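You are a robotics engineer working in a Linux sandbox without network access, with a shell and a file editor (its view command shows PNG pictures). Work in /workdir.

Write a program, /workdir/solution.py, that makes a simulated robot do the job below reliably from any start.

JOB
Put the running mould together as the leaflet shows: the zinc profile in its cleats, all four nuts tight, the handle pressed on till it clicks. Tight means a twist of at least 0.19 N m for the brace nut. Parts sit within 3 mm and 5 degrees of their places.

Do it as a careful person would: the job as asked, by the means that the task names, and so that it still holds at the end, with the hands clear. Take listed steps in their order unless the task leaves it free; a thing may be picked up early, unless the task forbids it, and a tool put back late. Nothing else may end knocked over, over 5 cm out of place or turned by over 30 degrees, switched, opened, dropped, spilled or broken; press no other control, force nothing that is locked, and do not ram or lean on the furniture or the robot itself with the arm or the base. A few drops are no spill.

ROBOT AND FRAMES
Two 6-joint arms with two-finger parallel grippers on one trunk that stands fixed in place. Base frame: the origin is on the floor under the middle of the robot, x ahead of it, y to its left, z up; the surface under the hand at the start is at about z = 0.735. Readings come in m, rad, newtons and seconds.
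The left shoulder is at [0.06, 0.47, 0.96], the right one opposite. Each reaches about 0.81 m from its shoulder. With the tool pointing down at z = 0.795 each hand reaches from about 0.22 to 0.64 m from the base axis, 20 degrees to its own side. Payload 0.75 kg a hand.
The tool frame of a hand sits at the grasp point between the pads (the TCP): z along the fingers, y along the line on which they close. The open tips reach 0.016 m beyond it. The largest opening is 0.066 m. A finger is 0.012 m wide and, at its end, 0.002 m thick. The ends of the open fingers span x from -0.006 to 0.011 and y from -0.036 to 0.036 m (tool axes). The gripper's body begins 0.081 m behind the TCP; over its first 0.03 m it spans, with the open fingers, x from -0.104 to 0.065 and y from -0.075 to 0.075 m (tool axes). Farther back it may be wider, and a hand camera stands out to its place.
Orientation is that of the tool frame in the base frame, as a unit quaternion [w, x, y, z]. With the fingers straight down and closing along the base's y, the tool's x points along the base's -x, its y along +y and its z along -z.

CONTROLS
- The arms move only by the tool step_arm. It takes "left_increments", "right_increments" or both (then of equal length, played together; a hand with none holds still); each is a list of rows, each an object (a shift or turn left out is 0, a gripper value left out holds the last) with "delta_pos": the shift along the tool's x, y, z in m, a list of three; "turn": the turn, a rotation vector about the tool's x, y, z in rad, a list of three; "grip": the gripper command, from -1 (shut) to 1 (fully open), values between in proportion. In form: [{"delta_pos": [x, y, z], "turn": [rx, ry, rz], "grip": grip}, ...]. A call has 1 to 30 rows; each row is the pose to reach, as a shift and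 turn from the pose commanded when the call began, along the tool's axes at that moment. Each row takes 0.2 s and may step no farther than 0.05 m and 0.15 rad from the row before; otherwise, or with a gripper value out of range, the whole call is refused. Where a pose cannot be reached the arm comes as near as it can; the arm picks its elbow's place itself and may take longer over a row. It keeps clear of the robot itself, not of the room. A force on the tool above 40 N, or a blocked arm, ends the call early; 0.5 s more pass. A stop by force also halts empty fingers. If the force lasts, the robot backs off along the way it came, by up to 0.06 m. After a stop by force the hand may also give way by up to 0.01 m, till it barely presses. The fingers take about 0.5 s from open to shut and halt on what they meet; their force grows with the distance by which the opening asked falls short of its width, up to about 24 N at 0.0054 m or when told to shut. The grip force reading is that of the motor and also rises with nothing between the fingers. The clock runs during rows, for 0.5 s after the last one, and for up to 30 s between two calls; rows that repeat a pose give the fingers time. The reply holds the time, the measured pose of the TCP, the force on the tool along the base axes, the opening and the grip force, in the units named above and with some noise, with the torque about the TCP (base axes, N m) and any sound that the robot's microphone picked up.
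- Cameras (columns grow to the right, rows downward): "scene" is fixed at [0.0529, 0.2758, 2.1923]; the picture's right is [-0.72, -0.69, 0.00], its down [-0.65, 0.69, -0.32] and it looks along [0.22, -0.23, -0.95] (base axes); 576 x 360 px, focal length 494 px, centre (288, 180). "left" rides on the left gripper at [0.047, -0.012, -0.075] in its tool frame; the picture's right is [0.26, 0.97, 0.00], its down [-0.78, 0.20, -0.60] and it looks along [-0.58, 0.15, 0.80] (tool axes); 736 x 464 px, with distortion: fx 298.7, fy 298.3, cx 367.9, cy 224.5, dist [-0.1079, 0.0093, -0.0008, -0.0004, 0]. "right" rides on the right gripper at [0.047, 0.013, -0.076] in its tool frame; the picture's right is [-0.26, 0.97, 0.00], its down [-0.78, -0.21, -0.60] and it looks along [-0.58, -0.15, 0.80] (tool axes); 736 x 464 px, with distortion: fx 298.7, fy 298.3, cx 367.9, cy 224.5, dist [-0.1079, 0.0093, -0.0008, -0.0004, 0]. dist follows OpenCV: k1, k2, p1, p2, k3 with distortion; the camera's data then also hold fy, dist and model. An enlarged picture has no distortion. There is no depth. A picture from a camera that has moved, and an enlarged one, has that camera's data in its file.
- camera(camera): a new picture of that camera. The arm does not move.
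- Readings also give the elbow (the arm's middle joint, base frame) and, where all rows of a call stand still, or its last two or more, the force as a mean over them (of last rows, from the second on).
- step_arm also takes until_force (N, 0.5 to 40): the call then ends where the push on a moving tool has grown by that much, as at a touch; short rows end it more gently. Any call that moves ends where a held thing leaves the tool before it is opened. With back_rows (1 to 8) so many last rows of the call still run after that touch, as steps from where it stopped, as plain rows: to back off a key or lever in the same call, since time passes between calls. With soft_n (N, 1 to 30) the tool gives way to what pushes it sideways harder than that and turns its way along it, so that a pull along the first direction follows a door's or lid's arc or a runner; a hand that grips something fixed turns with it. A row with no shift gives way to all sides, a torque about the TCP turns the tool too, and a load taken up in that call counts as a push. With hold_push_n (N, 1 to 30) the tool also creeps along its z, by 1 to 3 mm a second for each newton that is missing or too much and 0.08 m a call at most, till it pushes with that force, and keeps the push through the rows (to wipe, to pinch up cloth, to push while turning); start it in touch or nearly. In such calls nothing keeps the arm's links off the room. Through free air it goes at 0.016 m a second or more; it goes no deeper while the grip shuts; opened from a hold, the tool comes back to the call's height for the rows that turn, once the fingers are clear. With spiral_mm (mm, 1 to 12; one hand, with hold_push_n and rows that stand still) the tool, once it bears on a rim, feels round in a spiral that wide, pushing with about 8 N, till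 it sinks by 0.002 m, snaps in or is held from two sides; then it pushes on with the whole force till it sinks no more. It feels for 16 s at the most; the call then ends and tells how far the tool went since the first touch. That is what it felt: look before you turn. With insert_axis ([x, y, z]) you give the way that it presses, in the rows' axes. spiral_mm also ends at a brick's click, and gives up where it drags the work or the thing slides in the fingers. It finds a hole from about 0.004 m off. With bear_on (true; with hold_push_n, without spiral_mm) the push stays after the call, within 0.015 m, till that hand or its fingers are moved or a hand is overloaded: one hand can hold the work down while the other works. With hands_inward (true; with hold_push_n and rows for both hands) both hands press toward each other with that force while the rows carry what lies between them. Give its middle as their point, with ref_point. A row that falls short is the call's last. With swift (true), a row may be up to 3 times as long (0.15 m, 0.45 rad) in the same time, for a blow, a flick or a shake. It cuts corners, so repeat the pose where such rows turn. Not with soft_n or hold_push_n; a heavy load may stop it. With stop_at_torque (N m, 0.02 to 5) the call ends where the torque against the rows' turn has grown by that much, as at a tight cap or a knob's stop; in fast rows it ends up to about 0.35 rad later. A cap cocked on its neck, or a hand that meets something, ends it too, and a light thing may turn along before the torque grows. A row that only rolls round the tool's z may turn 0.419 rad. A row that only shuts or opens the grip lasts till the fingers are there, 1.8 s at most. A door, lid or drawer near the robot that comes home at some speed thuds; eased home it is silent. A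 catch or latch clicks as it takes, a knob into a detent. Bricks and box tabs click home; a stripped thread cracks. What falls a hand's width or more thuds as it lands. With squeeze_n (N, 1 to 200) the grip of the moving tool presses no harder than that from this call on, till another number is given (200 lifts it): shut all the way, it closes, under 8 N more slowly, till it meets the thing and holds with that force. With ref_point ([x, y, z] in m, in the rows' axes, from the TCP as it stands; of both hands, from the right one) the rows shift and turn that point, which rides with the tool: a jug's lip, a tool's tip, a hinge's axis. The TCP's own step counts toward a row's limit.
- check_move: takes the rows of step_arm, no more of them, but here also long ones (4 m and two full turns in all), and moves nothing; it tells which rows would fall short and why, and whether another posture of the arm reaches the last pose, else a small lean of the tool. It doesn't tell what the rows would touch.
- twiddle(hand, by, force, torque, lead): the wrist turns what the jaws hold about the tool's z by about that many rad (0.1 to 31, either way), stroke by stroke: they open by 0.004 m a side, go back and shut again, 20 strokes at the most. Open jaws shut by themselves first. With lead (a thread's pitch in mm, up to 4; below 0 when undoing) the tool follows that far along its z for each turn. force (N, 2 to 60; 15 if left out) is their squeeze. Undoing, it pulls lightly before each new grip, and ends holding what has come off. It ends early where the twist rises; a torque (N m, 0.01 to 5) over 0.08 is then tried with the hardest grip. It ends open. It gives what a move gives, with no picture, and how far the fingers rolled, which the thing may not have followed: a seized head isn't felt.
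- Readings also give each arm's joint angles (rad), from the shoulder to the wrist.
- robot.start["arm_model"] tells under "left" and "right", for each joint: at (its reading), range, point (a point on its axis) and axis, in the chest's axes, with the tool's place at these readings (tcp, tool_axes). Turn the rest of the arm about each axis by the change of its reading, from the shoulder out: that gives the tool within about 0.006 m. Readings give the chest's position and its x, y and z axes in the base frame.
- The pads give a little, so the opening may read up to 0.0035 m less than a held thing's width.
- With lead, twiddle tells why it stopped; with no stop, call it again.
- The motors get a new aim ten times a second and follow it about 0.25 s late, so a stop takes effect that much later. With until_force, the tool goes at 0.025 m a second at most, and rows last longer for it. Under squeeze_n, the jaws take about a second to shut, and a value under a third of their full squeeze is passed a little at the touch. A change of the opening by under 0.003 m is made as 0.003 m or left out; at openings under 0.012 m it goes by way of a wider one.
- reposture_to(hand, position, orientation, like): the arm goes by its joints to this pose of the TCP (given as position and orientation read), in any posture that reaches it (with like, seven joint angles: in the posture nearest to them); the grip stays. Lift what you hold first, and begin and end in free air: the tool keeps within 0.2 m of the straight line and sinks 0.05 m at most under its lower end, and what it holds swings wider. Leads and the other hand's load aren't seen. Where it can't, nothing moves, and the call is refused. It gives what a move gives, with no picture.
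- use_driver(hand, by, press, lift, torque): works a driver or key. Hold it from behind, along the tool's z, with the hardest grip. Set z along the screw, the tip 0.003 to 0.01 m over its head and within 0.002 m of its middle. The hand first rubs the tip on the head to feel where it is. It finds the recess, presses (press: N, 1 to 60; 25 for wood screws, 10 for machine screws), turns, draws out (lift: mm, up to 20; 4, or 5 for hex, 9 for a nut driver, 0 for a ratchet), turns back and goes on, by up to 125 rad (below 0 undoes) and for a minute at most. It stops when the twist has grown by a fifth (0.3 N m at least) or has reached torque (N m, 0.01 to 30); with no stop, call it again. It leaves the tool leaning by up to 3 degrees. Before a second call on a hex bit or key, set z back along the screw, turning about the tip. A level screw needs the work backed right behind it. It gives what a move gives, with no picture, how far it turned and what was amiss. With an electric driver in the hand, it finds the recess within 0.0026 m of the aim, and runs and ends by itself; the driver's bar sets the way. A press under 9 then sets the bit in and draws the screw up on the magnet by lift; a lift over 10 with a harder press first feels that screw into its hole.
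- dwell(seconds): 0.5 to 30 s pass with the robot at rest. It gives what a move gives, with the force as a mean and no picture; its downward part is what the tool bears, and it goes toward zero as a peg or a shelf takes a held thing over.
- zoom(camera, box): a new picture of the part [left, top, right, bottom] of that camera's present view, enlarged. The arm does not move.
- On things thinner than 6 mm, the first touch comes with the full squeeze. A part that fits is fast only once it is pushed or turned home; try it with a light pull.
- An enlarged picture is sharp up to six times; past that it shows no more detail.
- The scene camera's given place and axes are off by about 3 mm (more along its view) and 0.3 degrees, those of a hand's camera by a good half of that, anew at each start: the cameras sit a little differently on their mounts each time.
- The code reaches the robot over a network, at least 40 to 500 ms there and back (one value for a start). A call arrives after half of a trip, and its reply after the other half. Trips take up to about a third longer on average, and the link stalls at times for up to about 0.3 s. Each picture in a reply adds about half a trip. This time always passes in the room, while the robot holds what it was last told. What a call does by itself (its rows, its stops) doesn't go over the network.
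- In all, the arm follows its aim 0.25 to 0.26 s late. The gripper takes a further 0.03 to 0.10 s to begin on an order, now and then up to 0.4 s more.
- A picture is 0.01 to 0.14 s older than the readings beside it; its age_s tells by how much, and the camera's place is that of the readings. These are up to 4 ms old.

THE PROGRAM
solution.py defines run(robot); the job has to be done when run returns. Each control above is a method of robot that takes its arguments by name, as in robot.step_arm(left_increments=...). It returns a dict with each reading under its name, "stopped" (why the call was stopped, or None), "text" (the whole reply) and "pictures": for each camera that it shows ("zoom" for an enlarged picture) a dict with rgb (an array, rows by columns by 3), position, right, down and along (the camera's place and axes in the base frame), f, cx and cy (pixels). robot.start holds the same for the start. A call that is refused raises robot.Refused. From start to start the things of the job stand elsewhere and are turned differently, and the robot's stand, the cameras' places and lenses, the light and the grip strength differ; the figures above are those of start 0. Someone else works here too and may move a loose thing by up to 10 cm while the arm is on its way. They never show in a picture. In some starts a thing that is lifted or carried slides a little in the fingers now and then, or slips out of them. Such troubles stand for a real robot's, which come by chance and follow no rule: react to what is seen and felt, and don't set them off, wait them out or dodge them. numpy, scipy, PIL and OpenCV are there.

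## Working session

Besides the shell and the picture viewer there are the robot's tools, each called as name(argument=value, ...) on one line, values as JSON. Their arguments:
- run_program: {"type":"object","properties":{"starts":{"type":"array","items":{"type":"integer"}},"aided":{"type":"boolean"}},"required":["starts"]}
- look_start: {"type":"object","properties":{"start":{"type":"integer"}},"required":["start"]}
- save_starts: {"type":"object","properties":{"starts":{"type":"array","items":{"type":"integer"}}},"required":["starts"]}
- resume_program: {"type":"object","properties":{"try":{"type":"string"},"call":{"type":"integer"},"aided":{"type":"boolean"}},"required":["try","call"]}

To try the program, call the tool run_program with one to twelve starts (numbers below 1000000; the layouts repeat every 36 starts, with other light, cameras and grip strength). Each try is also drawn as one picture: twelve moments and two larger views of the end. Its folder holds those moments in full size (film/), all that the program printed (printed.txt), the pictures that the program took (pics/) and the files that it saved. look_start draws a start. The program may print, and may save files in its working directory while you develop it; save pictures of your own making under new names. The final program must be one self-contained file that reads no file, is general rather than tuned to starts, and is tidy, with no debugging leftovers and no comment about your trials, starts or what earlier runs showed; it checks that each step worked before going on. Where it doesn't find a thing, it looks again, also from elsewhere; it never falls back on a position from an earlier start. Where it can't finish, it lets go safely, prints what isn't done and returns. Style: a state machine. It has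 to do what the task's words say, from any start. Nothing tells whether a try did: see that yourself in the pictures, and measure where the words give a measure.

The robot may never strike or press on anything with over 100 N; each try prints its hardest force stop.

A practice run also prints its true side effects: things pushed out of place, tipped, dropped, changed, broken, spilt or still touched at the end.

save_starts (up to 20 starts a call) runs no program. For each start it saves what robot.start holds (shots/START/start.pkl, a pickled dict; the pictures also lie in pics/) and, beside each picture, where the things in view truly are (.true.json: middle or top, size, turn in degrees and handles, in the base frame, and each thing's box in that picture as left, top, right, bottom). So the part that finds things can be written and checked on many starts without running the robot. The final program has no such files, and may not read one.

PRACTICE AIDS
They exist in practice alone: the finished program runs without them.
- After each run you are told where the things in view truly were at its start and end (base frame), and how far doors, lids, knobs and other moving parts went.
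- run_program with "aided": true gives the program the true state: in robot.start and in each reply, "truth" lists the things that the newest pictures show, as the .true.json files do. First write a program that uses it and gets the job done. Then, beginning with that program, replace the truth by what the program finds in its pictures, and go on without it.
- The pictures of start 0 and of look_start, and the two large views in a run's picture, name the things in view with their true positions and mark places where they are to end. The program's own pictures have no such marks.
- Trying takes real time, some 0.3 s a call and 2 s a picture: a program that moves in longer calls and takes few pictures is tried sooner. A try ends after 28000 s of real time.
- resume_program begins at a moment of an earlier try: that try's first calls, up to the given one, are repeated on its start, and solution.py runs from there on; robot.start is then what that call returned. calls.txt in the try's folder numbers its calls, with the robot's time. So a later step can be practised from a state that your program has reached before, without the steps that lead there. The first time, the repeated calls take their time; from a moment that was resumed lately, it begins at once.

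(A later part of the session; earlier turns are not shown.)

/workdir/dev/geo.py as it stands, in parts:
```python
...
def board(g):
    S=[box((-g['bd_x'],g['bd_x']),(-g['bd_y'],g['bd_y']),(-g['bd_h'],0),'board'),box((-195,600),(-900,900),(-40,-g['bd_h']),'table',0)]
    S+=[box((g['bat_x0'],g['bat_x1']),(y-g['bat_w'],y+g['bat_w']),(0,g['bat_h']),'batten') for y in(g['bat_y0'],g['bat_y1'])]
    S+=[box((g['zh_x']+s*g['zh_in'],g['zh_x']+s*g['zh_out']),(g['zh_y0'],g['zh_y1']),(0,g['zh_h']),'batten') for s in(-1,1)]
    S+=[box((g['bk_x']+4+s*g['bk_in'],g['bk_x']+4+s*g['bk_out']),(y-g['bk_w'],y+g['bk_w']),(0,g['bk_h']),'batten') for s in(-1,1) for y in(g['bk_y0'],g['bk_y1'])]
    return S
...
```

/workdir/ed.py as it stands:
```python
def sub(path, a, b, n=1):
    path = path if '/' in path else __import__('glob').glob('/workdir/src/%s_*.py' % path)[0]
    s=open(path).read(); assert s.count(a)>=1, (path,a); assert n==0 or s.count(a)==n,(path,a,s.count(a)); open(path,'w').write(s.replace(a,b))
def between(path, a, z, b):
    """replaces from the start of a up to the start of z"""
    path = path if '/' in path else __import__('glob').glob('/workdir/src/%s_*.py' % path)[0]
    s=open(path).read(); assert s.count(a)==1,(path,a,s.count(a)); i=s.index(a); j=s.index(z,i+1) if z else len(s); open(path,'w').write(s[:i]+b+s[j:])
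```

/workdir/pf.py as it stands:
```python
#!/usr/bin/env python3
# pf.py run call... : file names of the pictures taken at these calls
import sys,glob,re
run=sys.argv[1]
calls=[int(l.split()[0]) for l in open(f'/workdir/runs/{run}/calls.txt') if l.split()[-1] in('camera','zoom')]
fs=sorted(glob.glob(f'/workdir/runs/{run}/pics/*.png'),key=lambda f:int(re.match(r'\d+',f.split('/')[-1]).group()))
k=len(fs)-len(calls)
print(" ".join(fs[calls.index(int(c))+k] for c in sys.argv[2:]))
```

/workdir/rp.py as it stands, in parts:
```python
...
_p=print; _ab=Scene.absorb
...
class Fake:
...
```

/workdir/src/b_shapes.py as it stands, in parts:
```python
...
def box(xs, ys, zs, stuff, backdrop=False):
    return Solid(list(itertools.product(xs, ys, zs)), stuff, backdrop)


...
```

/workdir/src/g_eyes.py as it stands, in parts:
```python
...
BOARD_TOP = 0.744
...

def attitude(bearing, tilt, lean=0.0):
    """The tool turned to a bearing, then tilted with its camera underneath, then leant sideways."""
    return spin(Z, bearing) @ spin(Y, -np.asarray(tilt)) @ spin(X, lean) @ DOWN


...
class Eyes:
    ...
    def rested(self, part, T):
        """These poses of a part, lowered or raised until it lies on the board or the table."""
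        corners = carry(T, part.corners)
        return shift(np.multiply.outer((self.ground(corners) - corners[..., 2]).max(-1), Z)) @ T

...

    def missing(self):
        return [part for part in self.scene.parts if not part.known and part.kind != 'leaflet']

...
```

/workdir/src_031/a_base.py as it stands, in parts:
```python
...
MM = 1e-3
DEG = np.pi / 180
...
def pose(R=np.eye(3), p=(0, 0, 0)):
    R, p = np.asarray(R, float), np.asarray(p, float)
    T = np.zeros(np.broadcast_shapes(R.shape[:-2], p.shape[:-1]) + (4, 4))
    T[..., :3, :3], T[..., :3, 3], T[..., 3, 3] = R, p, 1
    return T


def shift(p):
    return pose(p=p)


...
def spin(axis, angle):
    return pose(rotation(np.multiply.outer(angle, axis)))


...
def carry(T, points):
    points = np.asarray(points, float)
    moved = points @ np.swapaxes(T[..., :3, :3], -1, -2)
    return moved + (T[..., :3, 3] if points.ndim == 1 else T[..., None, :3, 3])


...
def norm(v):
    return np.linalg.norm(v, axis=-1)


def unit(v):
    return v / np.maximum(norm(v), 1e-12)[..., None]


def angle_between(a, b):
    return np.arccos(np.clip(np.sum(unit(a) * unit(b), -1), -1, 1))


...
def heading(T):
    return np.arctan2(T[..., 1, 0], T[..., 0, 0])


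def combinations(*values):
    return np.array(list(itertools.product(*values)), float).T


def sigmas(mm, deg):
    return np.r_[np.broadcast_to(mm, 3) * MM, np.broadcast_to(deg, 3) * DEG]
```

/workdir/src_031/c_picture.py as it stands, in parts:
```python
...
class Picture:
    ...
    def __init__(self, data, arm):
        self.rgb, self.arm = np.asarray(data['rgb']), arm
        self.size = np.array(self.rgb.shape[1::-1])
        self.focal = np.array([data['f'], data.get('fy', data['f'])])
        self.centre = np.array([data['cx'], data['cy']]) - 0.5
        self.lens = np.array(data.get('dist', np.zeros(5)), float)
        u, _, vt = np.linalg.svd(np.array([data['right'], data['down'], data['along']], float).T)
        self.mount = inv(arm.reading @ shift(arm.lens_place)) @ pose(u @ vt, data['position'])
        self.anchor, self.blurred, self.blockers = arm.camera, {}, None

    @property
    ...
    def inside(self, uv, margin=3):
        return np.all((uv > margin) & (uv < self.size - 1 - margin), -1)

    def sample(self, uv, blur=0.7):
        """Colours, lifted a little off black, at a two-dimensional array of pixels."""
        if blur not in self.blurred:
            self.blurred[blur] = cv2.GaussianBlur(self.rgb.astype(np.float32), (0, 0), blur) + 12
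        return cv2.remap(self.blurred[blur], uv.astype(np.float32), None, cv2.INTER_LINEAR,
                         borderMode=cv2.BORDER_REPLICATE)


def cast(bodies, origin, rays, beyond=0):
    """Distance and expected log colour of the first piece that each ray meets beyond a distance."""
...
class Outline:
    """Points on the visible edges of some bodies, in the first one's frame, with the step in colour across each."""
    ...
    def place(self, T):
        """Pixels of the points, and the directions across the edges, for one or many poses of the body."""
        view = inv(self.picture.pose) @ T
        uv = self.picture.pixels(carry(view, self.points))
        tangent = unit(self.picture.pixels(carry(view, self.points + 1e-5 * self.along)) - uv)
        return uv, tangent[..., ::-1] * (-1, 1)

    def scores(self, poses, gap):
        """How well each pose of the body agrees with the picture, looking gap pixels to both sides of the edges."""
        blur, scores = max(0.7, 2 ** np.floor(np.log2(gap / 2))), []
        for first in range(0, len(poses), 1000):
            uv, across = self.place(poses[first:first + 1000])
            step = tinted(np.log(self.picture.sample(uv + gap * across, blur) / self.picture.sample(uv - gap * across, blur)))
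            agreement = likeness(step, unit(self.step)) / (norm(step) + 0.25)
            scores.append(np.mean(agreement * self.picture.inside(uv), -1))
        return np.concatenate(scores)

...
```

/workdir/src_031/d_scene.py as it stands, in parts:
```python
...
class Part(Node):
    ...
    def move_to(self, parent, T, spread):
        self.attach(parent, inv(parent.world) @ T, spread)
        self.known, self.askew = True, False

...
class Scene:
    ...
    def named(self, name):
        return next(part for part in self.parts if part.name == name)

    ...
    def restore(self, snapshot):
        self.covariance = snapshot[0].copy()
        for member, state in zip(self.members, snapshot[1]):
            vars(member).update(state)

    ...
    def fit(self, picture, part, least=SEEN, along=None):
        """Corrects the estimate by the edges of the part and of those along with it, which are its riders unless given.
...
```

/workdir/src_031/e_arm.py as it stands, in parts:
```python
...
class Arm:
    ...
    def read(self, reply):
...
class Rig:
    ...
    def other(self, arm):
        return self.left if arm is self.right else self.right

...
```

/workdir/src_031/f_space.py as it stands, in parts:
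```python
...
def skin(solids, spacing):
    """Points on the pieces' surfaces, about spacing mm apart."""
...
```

run_program(starts=[0,2,4,7,12,14,21,27], aided=true)

```text
start 0: the program ran to its end; ended at 350 s after 172 calls; force stops 0; side effects: none; picture: runs/034_start0/film.png
truly, at the start (base frame, m): stock middle [0.486, -0.36, 0.797], turned -90.0 degrees; zinc profile middle [0.406, -0.335, 0.795], turned -90.0 degrees; pillar middle [0.566, 0.154, 0.774], turned 8.0 degrees; long brace middle [0.495, 0.26, 0.757], turned -89.0 degrees; pillar middle [0.286, 0.266, 0.774], turned -19.0 degrees; short brace middle [0.435, 0.26, 0.757], turned -92.0 degrees; brace nut middle [0.335, 0.403, 0.752], turned 45.0 degrees; brace nut middle [0.435, 0.391, 0.752], turned -119.0 degrees; brace nut middle [0.491, -0.201, 0.752], turned -119.0 degrees; brace nut middle [0.231, -0.48, 0.752], turned 125.0 degrees; red handle middle [0.358, -0.35, 0.758], turned 2.0 degrees; slipper middle [0.395, 0.03, 0.797], turned -90.0 degrees; running mould work board middle [0.4, -0.04, 0.749], turned -90.0 degrees; leaflet middle [0.742, -0.078, 0.868], turned -93.0 degrees
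truly, at the end (base frame, m): stock middle [0.546, -0.358, 0.765], turned -87.0 degrees; zinc profile middle [0.254, -0.17, 0.745], turned -85.0 degrees; pillar middle [0.566, 0.154, 0.774], turned 8.0 degrees; long brace middle [0.356, 0.103, 0.749], turned -15.0 degrees; pillar middle [0.286, 0.266, 0.774], turned -19.0 degrees; short brace middle [0.435, 0.259, 0.757], turned -92.0 degrees; brace nut middle [0.335, 0.403, 0.752], turned 45.0 degrees; brace nut middle [0.435, 0.391, 0.752], turned -119.0 degrees; brace nut middle [0.491, -0.201, 0.752], turned -119.0 degrees; brace nut middle [0.231, -0.48, 0.752], turned 125.0 degrees; red handle middle [0.358, -0.35, 0.758], turned 2.0 degrees
long brace True from [355.2 102.  836.3] [([0.356, 0.103, 0.749], -15.0, 0)]
short brace False from [435.5 258.5 803.3] [([0.435, 0.259, 0.757], -92.0, 0)]
zinc True from [ 308.6 -168.5  868.5] [([0.254, -0.17, 0.745], -85.0, 90)]
stock False from [ 484.1 -363.7  841. ] [([0.546, -0.358, 0.765], -87.0, 103)]

start 2: the program ran to its end; ended at 297 s after 174 calls; force stops 0; side effects: none; picture: runs/034_start2/film.png
truly, at the start (base frame, m): stock middle [0.486, -0.21, 0.797], turned -90.0 degrees; zinc profile middle [0.406, -0.185, 0.795], turned -90.0 degrees; pillar middle [0.288, 0.243, 0.774], turned -34.0 degrees; long brace middle [0.495, 0.41, 0.757], turned -89.0 degrees; pillar middle [0.545, 0.383, 0.774], turned -79.0 degrees; short brace middle [0.435, 0.41, 0.757], turned -92.0 degrees; brace nut middle [0.233, 0.231, 0.752], turned 64.0 degrees; brace nut middle [0.261, 0.086, 0.752], turned 92.0 degrees; brace nut middle [0.316, -0.096, 0.752], turned 157.0 degrees; brace nut middle [0.324, -0.018, 0.752], turned 96.0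 degrees; red handle middle [0.404, -0.055, 0.758], turned 170.0 degrees; slipper middle [0.395, 0.18, 0.797], turned -90.0 degrees; running mould work board middle [0.4, 0.11, 0.749], turned -90.0 degrees; leaflet middle [0.714, 0.167, 0.868], turned -96.0 degrees
truly, at the end (base frame, m): stock middle [0.548, -0.208, 0.764], turned -88.0 degrees; zinc profile middle [0.403, -0.186, 0.795], turned -90.0 degrees; pillar middle [0.288, 0.243, 0.774], turned -34.0 degrees; long brace middle [0.374, 0.182, 0.773], turned -71.0 degrees; pillar middle [0.545, 0.383, 0.774], turned -79.0 degrees; short brace middle [0.423, 0.158, 0.778], turned -96.0 degrees; brace nut middle [0.233, 0.231, 0.752], turned 64.0 degrees; brace nut middle [0.261, 0.086, 0.752], turned 92.0 degrees; brace nut middle [0.316, -0.096, 0.752], turned 157.0 degrees; brace nut middle [0.324, -0.018, 0.752], turned 96.0 degrees; red handle middle [0.404, -0.055, 0.758], turned 170.0 degrees; slipper middle [0.395, 0.18, 0.797], turned -90.0 degrees
long brace True from [367.6 181.  872. ] [([0.37, 0.182, 0.773], -67.0, 0)]
short brace True from [411.9 161.2 836.1] [([0.423, 0.158, 0.778], -96.0, 10)]
zinc False from [ 402.6 -184.2  840.6] [([0.403, -0.186, 0.795], -90.0, 2)]
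stock False from [ 482.2 -208.9  838.6] [([0.548, -0.208, 0.764], -88.0, 104)]

start 4: the program ran to its end; ended at 305 s after 155 calls; force stops 0; side effects: none; picture: runs/034_start4/film.png
truly, at the start (base frame, m): stock middle [0.486, -0.31, 0.797], turned -90.0 degrees; zinc profile middle [0.406, -0.285, 0.795], turned -90.0 degrees; pillar middle [0.343, 0.437, 0.774], turned 60.0 degrees; long brace middle [0.495, 0.31, 0.757], turned -89.0 degrees; pillar middle [0.222, 0.174, 0.774], turned 136.0 degrees; short brace middle [0.435, 0.31, 0.757], turned -92.0 degrees; brace nut middle [0.306, 0.188, 0.752], turned 67.0 degrees; brace nut middle [0.419, 0.429, 0.752], turned 180.0 degrees; brace nut middle [0.409, -0.147, 0.752], turned 49.0 degrees; brace nut middle [0.237, -0.333, 0.752], turned -88.0 degrees; red handle middle [0.342, -0.284, 0.758], turned -112.0 degrees; slipper middle [0.395, 0.08, 0.797], turned -90.0 degrees; running mould work board middle [0.4, 0.01, 0.749], turned -90.0 degrees
truly, at the end (base frame, m): stock middle [0.451, -0.31, 0.777], turned -89.0 degrees; zinc profile middle [0.403, -0.285, 0.795], turned -90.0 degrees; pillar middle [0.343, 0.437, 0.774], turned 60.0 degrees; long brace middle [0.435, 0.088, 0.773], turned -81.0 degrees; pillar middle [0.222, 0.174, 0.774], turned 136.0 degrees; short brace middle [0.343, 0.036, 0.768], turned -80.0 degrees; brace nut middle [0.306, 0.188, 0.752], turned 67.0 degrees; brace nut middle [0.419, 0.429, 0.752], turned 180.0 degrees; brace nut middle [0.409, -0.147, 0.752], turned 49.0 degrees; brace nut middle [0.237, -0.333, 0.752], turned -88.0 degrees; red handle middle [0.342, -0.284, 0.758], turned -112.0 degrees; running mould work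 board middle [0.4, 0.01, 0.749], turned -90.0 degrees; slipper middle [0.395, 0.08, 0.797], turned -90.0 degrees
long brace True from [439.8  90.8 872.1] [([0.435, 0.088, 0.773], -81.0, 0)]
short brace True from [347.1  40.5 882.7] [([0.343, 0.036, 0.768], -80.0, 14)]
stock False from [ 491.7 -307.8  839.2] [([0.451, -0.31, 0.777], -89.0, 67)]
failed zinc the zinc has moved

start 7: the program ran to its end; ended at 308 s after 173 calls; force stops 0; side effects: none; picture: runs/034_start7/film.png
truly, at the start (base frame, m): stock middle [0.536, -0.36, 0.797], turned -90.0 degrees; zinc profile middle [0.456, -0.335, 0.795], turned -90.0 degrees; pillar middle [0.426, 0.181, 0.774], turned -3.0 degrees; long brace middle [0.545, 0.26, 0.757], turned -89.0 degrees; pillar middle [0.324, 0.138, 0.774], turned 75.0 degrees; short brace middle [0.485, 0.26, 0.757], turned -92.0 degrees; brace nut middle [0.317, 0.37, 0.752], turned -134.0 degrees; brace nut middle [0.481, 0.126, 0.752], turned -66.0 degrees; brace nut middle [0.384, -0.184, 0.752], turned 123.0 degrees; brace nut middle [0.33, -0.215, 0.752], turned -178.0 degrees; red handle middle [0.5, -0.175, 0.758], turned 114.0 degrees; slipper middle [0.445, 0.03, 0.797], turned -90.0 degrees; running mould work board middle [0.45, -0.04, 0.749], turned -90.0 degrees
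truly, at the end (base frame, m): stock middle [0.488, -0.349, 0.797], turned -92.0 degrees; zinc profile middle [0.417, -0.223, 0.745], turned -91.0 degrees; pillar middle [0.426, 0.181, 0.774], turned -3.0 degrees; long brace middle [0.456, 0.074, 0.767], turned -154.0 degrees; pillar middle [0.324, 0.138, 0.774], turned 75.0 degrees; short brace middle [0.485, 0.259, 0.757], turned -92.0 degrees; brace nut middle [0.317, 0.37, 0.752], turned -134.0 degrees; brace nut middle [0.481, 0.126, 0.752], turned -66.0 degrees; brace nut middle [0.384, -0.184, 0.752], turned 123.0 degrees; brace nut middle [0.33, -0.215, 0.752], turned -178.0 degrees; red handle middle [0.5, -0.175, 0.758], turned 114.0 degrees
long brace True from [456.9  72.7 857.3] [([0.456, 0.074, 0.767], -154.0, 20)]
short brace False from [481.1 261.1 802.3] [([0.485, 0.259, 0.757], -92.0, 0)]
zinc True from [ 366.4 -228.7  855.1] [([0.417, -0.223, 0.745], -91.0, 90)]
stock True from [ 484.9 -349.4  886.2] [([0.488, -0.349, 0.797], -92.0, 0)]

start 12: the program ran to its end; ended at 358 s after 176 calls; force stops 0; side effects: none; picture: runs/034_start12/film.png
truly, at the start (base frame, m): stock middle [0.586, -0.26, 0.797], turned -90.0 degrees; zinc profile middle [0.506, -0.235, 0.795], turned -90.0 degrees; pillar middle [0.387, 0.193, 0.774], turned 167.0 degrees; long brace middle [0.595, 0.36, 0.757], turned -89.0 degrees; pillar middle [0.412, 0.431, 0.774], turned -76.0 degrees; short brace middle [0.535, 0.36, 0.757], turned -92.0 degrees; brace nut middle [0.462, 0.502, 0.752], turned 40.0 degrees; brace nut middle [0.368, 0.068, 0.752], turned -170.0 degrees; brace nut middle [0.463, -0.159, 0.752], turned 63.0 degrees; brace nut middle [0.649, -0.287, 0.752], turned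 178.0 degrees; red handle middle [0.449, -0.073, 0.758], turned -17.0 degrees; slipper middle [0.495, 0.13, 0.797], turned -90.0 degrees; running mould work board middle [0.5, 0.06, 0.749], turned -90.0 degrees
truly, at the end (base frame, m): stock middle [0.533, -0.103, 0.797], turned -88.0 degrees; zinc profile middle [0.464, -0.236, 0.758], turned -80.0 degrees; pillar middle [0.354, 0.218, 0.754], turned -127.0 degrees; long brace middle [0.37, 0.168, 0.749], turned -177.0 degrees; pillar middle [0.412, 0.431, 0.774], turned -76.0 degrees; short brace middle [0.506, 0.204, 0.763], turned -129.0 degrees; brace nut middle [0.462, 0.502, 0.752], turned 40.0 degrees; brace nut middle [0.368, 0.068, 0.752], turned -170.0 degrees; brace nut middle [0.445, -0.154, 0.756], turned 86.0 degrees; brace nut middle [0.649, -0.287, 0.752], turned 178.0 degrees; red handle middle [0.449, -0.073, 0.758], turned -17.0 degrees; running mould work board middle [0.5, 0.06, 0.749], turned -90.0 degrees; slipper middle [0.495, 0.13, 0.797], turned -90.0 degrees; leaflet middle [0.859, 0.097, 0.868], turned -106.0 degrees
long brace True from [397.5 168.2 873.7] [([0.37, 0.168, 0.749], -177.0, 180)]
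short brace True from [509.3 207.5 864.2] [([0.506, 0.204, 0.763], -129.0, 12)]
zinc True from [ 450.4 -217.6  889.2] [([0.464, -0.236, 0.758], -80.0, 78)]
stock True from [ 531.1 -102.8  862.4] [([0.533, -0.103, 0.797], -88.0, 0)]

start 14: the program ran to its end; ended at 266 s after 156 calls; force stops 0; side effects: none; picture: runs/034_start14/film.png
truly, at the start (base frame, m): stock middle [0.486, -0.26, 0.797], turned -90.0 degrees; zinc profile middle [0.406, -0.235, 0.795], turned -90.0 degrees; pillar middle [0.295, 0.437, 0.774], turned 131.0 degrees; long brace middle [0.495, 0.36, 0.757], turned -89.0 degrees; pillar middle [0.237, 0.255, 0.774], turned 37.0 degrees; short brace middle [0.435, 0.36, 0.757], turned -92.0 degrees; brace nut middle [0.354, 0.495, 0.752], turned -177.0 degrees; brace nut middle [0.256, 0.202, 0.752], turned 39.0 degrees; brace nut middle [0.359, -0.151, 0.752], turned 8.0 degrees; brace nut middle [0.359, 0.017, 0.752], turned -137.0 degrees; red handle middle [0.426, -0.104, 0.758], turned -40.0 degrees; running mould work board middle [0.4, 0.06, 0.749], turned -90.0 degrees; slipper middle [0.395, 0.13, 0.797], turned -90.0 degrees; leaflet middle [0.715, -0.01, 0.868], turned -94.0 degrees
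truly, at the end (base frame, m): stock middle [0.446, -0.246, 0.781], turned -86.0 degrees; zinc profile middle [0.403, -0.235, 0.795], turned -90.0 degrees; pillar middle [0.295, 0.437, 0.774], turned 131.0 degrees; long brace middle [0.497, 0.359, 0.757], turned -89.0 degrees; pillar middle [0.237, 0.255, 0.774], turned 37.0 degrees; short brace middle [0.397, 0.132, 0.769], turned -90.0 degrees; brace nut middle [0.354, 0.495, 0.752], turned -177.0 degrees; brace nut middle [0.256, 0.202, 0.752], turned 39.0 degrees; brace nut middle [0.359, -0.151, 0.752], turned 8.0 degrees; brace nut middle [0.359, 0.017, 0.752], turned -137.0 degrees; red handle middle [0.426, -0.104, 0.758], turned -40.0 degrees; running mould work board middle [0.4, 0.06, 0.749], turned -90.0 degrees; leaflet middle [0.715, -0.01, 0.868], turned -94.0 degrees; slipper middle [0.395, 0.13, 0.797], turned -90.0 degrees
long brace False from [494.2 364.  801.8] [([0.497, 0.359, 0.757], -89.0, 0)]
short brace True from [386.3 122.1 856.7] [([0.397, 0.132, 0.769], -90.0, 142)]
stock True from [ 481.9 -239.4  886.4] [([0.446, -0.246, 0.781], -86.0, 60)]
failed zinc the zinc has moved

start 21: the program ran to its end; ended at 301 s after 161 calls; force stops 0; side effects: none; picture: runs/034_start21/film.png
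truly, at the start (base frame, m): stock middle [0.586, -0.31, 0.797], turned -90.0 degrees; zinc profile middle [0.506, -0.285, 0.795], turned -90.0 degrees; pillar middle [0.45, 0.404, 0.774], turned 139.0 degrees; long brace middle [0.595, 0.31, 0.757], turned -89.0 degrees; pillar middle [0.331, 0.393, 0.774], turned 46.0 degrees; short brace middle [0.535, 0.31, 0.757], turned -92.0 degrees; brace nut middle [0.642, 0.233, 0.752], turned -9.0 degrees; brace nut middle [0.553, 0.173, 0.752], turned 35.0 degrees; brace nut middle [0.394, -0.123, 0.752], turned -20.0 degrees; brace nut middle [0.435, -0.429, 0.752], turned 164.0 degrees; red handle middle [0.512, -0.122, 0.758], turned -68.0 degrees; slipper middle [0.495, 0.08, 0.797], turned -90.0 degrees; running mould work board middle [0.5, 0.01, 0.749], turned -90.0 degrees
truly, at the end (base frame, m): stock middle [0.579, -0.286, 0.767], turned -92.0 degrees; zinc profile middle [0.503, -0.29, 0.795], turned -90.0 degrees; pillar middle [0.45, 0.404, 0.774], turned 139.0 degrees; long brace middle [0.569, 0.227, 0.761], turned -99.0 degrees; pillar middle [0.331, 0.393, 0.774], turned 46.0 degrees; short brace middle [0.416, 0.022, 0.766], turned -84.0 degrees; brace nut middle [0.642, 0.233, 0.752], turned -9.0 degrees; brace nut middle [0.553, 0.173, 0.752], turned 35.0 degrees; brace nut middle [0.394, -0.123, 0.752], turned -20.0 degrees; brace nut middle [0.435, -0.429, 0.752], turned 164.0 degrees; red handle middle [0.512, -0.122, 0.758], turned -68.0 degrees
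long brace True from [569.3 224.1 837.4] [([0.569, 0.227, 0.761], -99.0, 6)]
short brace True from [416.   22.1 884.8] [([0.416, 0.022, 0.766], -84.0, 12)]
failed zinc the zinc slipped out of the fingers
stock True from [ 518.1 -281.8  864.5] [([0.579, -0.286, 0.767], -92.0, 90)]

start 27: the program ran to its end; ended at 307 s after 167 calls; force stops 0; side effects: none; picture: runs/034_start27/film.png
truly, at the start (base frame, m): stock middle [0.486, -0.41, 0.797], turned -90.0 degrees; zinc profile middle [0.406, -0.385, 0.795], turned -90.0 degrees; pillar middle [0.54, 0.255, 0.774], turned -60.0 degrees; long brace middle [0.495, 0.21, 0.757], turned -89.0 degrees; pillar middle [0.269, 0.13, 0.774], turned 177.0 degrees; short brace middle [0.435, 0.21, 0.757], turned -92.0 degrees; brace nut middle [0.306, 0.351, 0.752], turned 32.0 degrees; brace nut middle [0.294, -0.094, 0.752], turned -162.0 degrees; brace nut middle [0.29, -0.419, 0.752], turned 39.0 degrees; brace nut middle [0.392, -0.166, 0.752], turned 31.0 degrees; red handle middle [0.343, -0.266, 0.758], turned 159.0 degrees; slipper middle [0.395, -0.02, 0.797], turned -90.0 degrees; running mould work board middle [0.4, -0.09, 0.749], turned -90.0 degrees
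truly, at the end (base frame, m): stock middle [0.503, -0.226, 0.799], turned -98.0 degrees; zinc profile middle [0.342, -0.387, 0.745], turned -91.0 degrees; pillar middle [0.54, 0.255, 0.774], turned -60.0 degrees; long brace middle [0.494, 0.209, 0.757], turned -89.0 degrees; pillar middle [0.269, 0.13, 0.774], turned 177.0 degrees; short brace middle [0.372, -0.005, 0.773], turned -97.0 degrees; brace nut middle [0.306, 0.351, 0.752], turned 32.0 degrees; brace nut middle [0.294, -0.094, 0.752], turned -162.0 degrees; brace nut middle [0.29, -0.419, 0.752], turned 39.0 degrees; brace nut middle [0.392, -0.166, 0.752], turned 31.0 degrees; red handle middle [0.343, -0.266, 0.758], turned 159.0 degrees
long brace False from [493.4 208.7 798.9] [([0.494, 0.209, 0.757], -89.0, 0)]
short brace True from [372.5  -2.1 876.8] [([0.372, -0.005, 0.773], -97.0, 0)]
stock True from [ 506.1 -226.   920. ] [([0.503, -0.226, 0.799], -98.0, 2)]
zinc False from [ 405.5 -382.3  839.9] [([0.342, -0.387, 0.745], -91.0, 90)]
```

```bash
cd /workdir && python - <<'E'
from ed import *
sub('c',"""        self.anchor, self.blurred, self.blockers = arm.camera, {}, None
""","""        self.anchor, self.blurred, self.blockers, self.to_known = arm.camera, {}, None, None
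""")
sub('c',"""    def sample(self, uv, blur=0.7):""","""    def explain(self, uv):
        \"\"\"Notes the pixels of the edges of known things, so that a search is not misled by them.\"\"\"
        blank = np.ones(self.size[::-1], np.uint8)
        blank[tuple(uv.round().astype(int).T[::-1])] = 0
        self.to_known = cv2.distanceTransform(blank, cv2.DIST_L2, 3)

    def novel(self, uv, gap):
        \"\"\"Whether these pixels lie in the picture, and more than gap from the edges that have been explained.\"\"\"
        if self.to_known is None:
            return self.inside(uv)
        return self.inside(uv) & (cv2.remap(self.to_known, uv.astype(np.float32), None, cv2.INTER_NEAREST) > gap)

    def sample(self, uv, blur=0.7):""")
sub('c',"np.mean(agreement * self.picture.inside(uv), -1)","np.mean(agreement * self.picture.novel(uv, gap), -1)")
sub('g',"""    def missing(self):""","""    def relief(self):
        \"\"\"A function that gives the height of whatever is known to lie under some points.\"\"\"
        cell, corner, counts, eye = 0.003, np.array([0.05, -0.8]), np.array([300, 540]), np.array([0.5, 0, 100])
        rays = unit(np.c_[corner + cell * combinations(*map(range, counts)).T, np.full(counts.prod(), BOARD_TOP)] - eye)
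        depth = cast([part.body for part in self.scene.parts if part.known and not part.held], eye, rays)[0]
        heights = np.maximum(eye[2] + depth * rays[:, 2], self.board.place[2] - 9 * MM).reshape(counts)

        def under(points):
            cells = np.clip(((points[..., :2] - corner) / cell + 0.5).astype(int), 0, counts - 1)
            return heights[cells[..., 0], cells[..., 1]]

        return under

    def find_fallen(self, part, pictures):
        hint, under, points = part.world, self.relief(), skin(part.solids, 8) - part.middle
        spot, step = np.r_[carry(hint, part.middle)[:2], BOARD_TOP], 0.008
        for picture in pictures:
            outlines = [self.scene.outline(picture, [other], 3000) for other in self.scene.parts if other.known]
            picture.explain(np.concatenate([outline.place(other.world)[0] for outline, other in zip(outlines, [o for o in self.scene.parts if o.known]) if len(outline)]))
        moves = spot + combinations(*[np.arange(-0.112, 0.113, step)] * 2, [0]).T
        tilts = (0, 12, -12, 24, -24, 40, -40) if part.kind == 'brace' else (0, 90, -90, 105, -105, 75, -75, 60, -60, 30, -30)
        ranked = []
        for yaw, tilt in itertools.product(np.arange(-42, 43, 7), tilts):
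            T = spin(Z, heading(hint) + yaw * DEG) @ spin(Y, tilt * DEG)
            low = carry(T, points)
            places = np.c_[moves[:, :2], (under(moves[:, None] + low) - low[:, 2]).max(1)]
            poses, scores = shift(places) @ T @ shift(-part.middle), 0
            for picture in pictures:
                outline = Outline(picture, [(part.solids, self.rested(part, poses[len(poses) // 2]))], [(self.board.solids[:1], self.board.world @ shift((0, 0, 0)))] + [FLOOR], 70)
                if len(outline) > 11:
                    scores = scores + outline.scores(poses, 0.7 * step * picture.focal[0] / norm(spot - picture.pose[:3, 3]))
            ranked.append((np.max(scores), poses[np.argmax(scores)]))
        return sorted(ranked, key=lambda entry: -entry[0])

    def missing(self):""")
sub('g',"""def attitude(""","""FLOOR = [box((-2000, 2000), (-2000, 2000), (700, 734), 'board', True)], pose()


def attitude(""")
E
cat > /tmp/ff.py <<'E'
import sys; A=sys.argv[1:]; sys.argv=sys.argv[:1]
exec(open('/workdir/rp.py').read())
def cases(sel):
    fs=sorted(f for f in glob.glob('/workdir/runs/034_start*/cp*') if any(k in f.split('/')[-1] for k in sel))
    for f in fs:
        job=restore(Fake(None),f); pics,tr,name=job.extra
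        for p in pics: p.__dict__.setdefault('to_known',None)
        yield f[18:-4],job,pics,tr[0] if tr else None,job.scene.named(name)
if __name__=='__main__':
  for f,job,pics,tr,part in cases(A):
    t=time.time(); E=job.eyes; r=E.find_fallen(part,pics); t1=time.time()-t
    off=(job.scene.named('board').place-np.array([*job.scene.named('board').place[:2]/.05,0]).round()*0)
    out=[]
    for s,T in r[:8]:
        for spread in (sigmas(5,6),sigmas(2,3)):
            part.move_to(E.board,T,spread); sh=[job.scene.fit(p,part,.3) for p in pics]; T=part.world
        nov=np.mean([o.scores(T[None],2)[0] for p in pics if len(o:=job.scene.outline(p,[part]))>11] or [0])
        out.append((nov,np.mean([x for x in sh if x is not None] or [0]),s,T)); part.known=False
    k=int(np.argmax([o[0] for o in out])); nov,sh,s,T=out[k]
    _p(f,len(pics),'%.0fs %.0fs'%(t1,time.time()-t),'k',k,'nov %.2f sh %.2f s %.2f'%(nov,sh,s),'err',carry(T,part.middle)/MM-np.array(tr['centre'])*1000,'tilt %.0f'%(angle_between(T[:3,2],Z)/DEG),tr['tilt'],flush=True)
E
(OMP_NUM_THREADS=1 python /tmp/ff.py long short > /tmp/ffA.txt 2>&1 &); OMP_NUM_THREADS=1 timeout 570 python /tmp/ff.py stock zinc; cat /tmp/ffA.txt
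```

```text
start0/cp152_zinc 3 14s 17s k 7 nov 0.71 sh 1.00 s 1.28 err [ 0.2 -2.7 -0. ] tilt 90 90
start0/cp172_stock 3 16s 19s k 1 nov 0.58 sh 0.90 s 1.23 err [ 0.  -4.1 -0.8] tilt 102 103
start12/cp152_zinc 3 10s 12s k 5 nov 0.57 sh 0.97 s 1.07 err [ 2.3  3.4 -0.5] tilt 78 78
start12/cp176_stock 3 16s 21s k 1 nov 0.54 sh 0.82 s 1.13 err [ 2.4  3.4 -0.2] tilt 0 0
start14/cp148_stock 3 15s 19s k 1 nov 0.51 sh 0.79 s 0.77 err [ 0.5  1.8 -0.6] tilt 61 60
start2/cp150_zinc 3 10s 12s k 7 nov 0.17 sh 0.27 s 0.82 err [81.5 96.7 51. ] tilt 81 2
start2/cp174_stock 3 14s 16s k 4 nov 0.56 sh 0.86 s 1.01 err [-2.   0.7 -0.5] tilt 103 104
start21/cp161_stock 3 15s 17s k 4 nov 0.50 sh 0.73 s 1.13 err [ 1.7 -3.  -1.9] tilt 90 90
start27/cp146_stock 3 14s 17s k 6 nov 0.57 sh 0.83 s 0.78 err [ 0.1 -0.3 -0.1] tilt 2 2
start27/cp167_zinc 3 10s 12s k 0 nov 0.75 sh 1.00 s 1.35 err [ 0.1 -0.1 -0.3] tilt 91 90
start4/cp147_stock 3 15s 17s k 0 nov 0.54 sh 0.81 s 0.90 err [3.8 2.7 0.6] tilt 67 67
start7/cp153_zinc 3 10s 13s k 3 nov 0.66 sh 0.99 s 1.27 err [-3.5  0.5  0.4] tilt 90 90
start7/cp173_stock 3 16s 20s k 3 nov 0.59 sh 0.86 s 0.82 err [-3.3 -0.1 -0. ] tilt 0 0
start0/cp108_long 3 7s 9s k 5 nov 0.79 sh 1.00 s 1.22 err [ 0.9 -2.  -0. ] tilt 0 0
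start0/cp127_short 3 7s 9s k 1 nov 0.71 sh 0.94 s 1.30 err [ 1.3 -2.1 -0. ] tilt 1 0
start12/cp105_long 3 7s 13s k 4 nov 0.44 sh 0.52 s 0.71 err [-73.2  71.1  35.8] tilt 39 180
start12/cp129_short 3 6s 8s k 1 nov 0.69 sh 0.96 s 1.39 err [ 0.8  3.4 -0.6] tilt 10 12
start14/cp105_long 3 8s 10s k 1 nov 0.71 sh 0.91 s 1.38 err [-2.1  3.4 -0.6] tilt 1 0
start14/cp127_short 3 6s 9s k 0 nov 0.63 sh 0.63 s 1.31 err [-2.3  2.1 -1.6] tilt 10 142
start2/cp106_long 3 6s 8s k 7 nov 0.68 sh 0.96 s 0.95 err [-3.6  0.7  0. ] tilt 0 0
start2/cp126_short 3 7s 9s k 4 nov 0.67 sh 0.89 s 1.09 err [-3.3  1.1  0.5] tilt 10 10
start21/cp103_long 3 7s 10s k 3 nov 0.66 sh 0.93 s 1.23 err [ 0.5 -2.3 -0.3] tilt 6 6
start21/cp125_short 3 7s 9s k 0 nov 0.68 sh 0.94 s 1.15 err [ 0.4 -2.2 -0.5] tilt 12 12
start27/cp104_long 3 6s 9s k 2 nov 0.69 sh 0.94 s 1.26 err [-0.2  1.4  0.1] tilt 1 0
start27/cp126_short 3 6s 8s k 0 nov 0.74 sh 0.96 s 1.75 err [ 0.5  0.5 -0.2] tilt 1 0
start4/cp103_long 3 7s 9s k 6 nov 0.71 sh 0.98 s 1.01 err [4.2 3.6 0.2] tilt 1 0
start4/cp124_short 3 7s 9s k 4 nov 0.66 sh 0.96 s 1.14 err [3.8 3.4 0.3] tilt 14 14
start7/cp108_long 3 6s 9s k 0 nov 0.69 sh 0.89 s 1.29 err [-3.1  0.6 -0.4] tilt 11 20
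start7/cp130_short 3 7s 9s k 3 nov 0.70 sh 0.93 s 1.27 err [-3.2  0.6 -0.3] tilt 1 0
```

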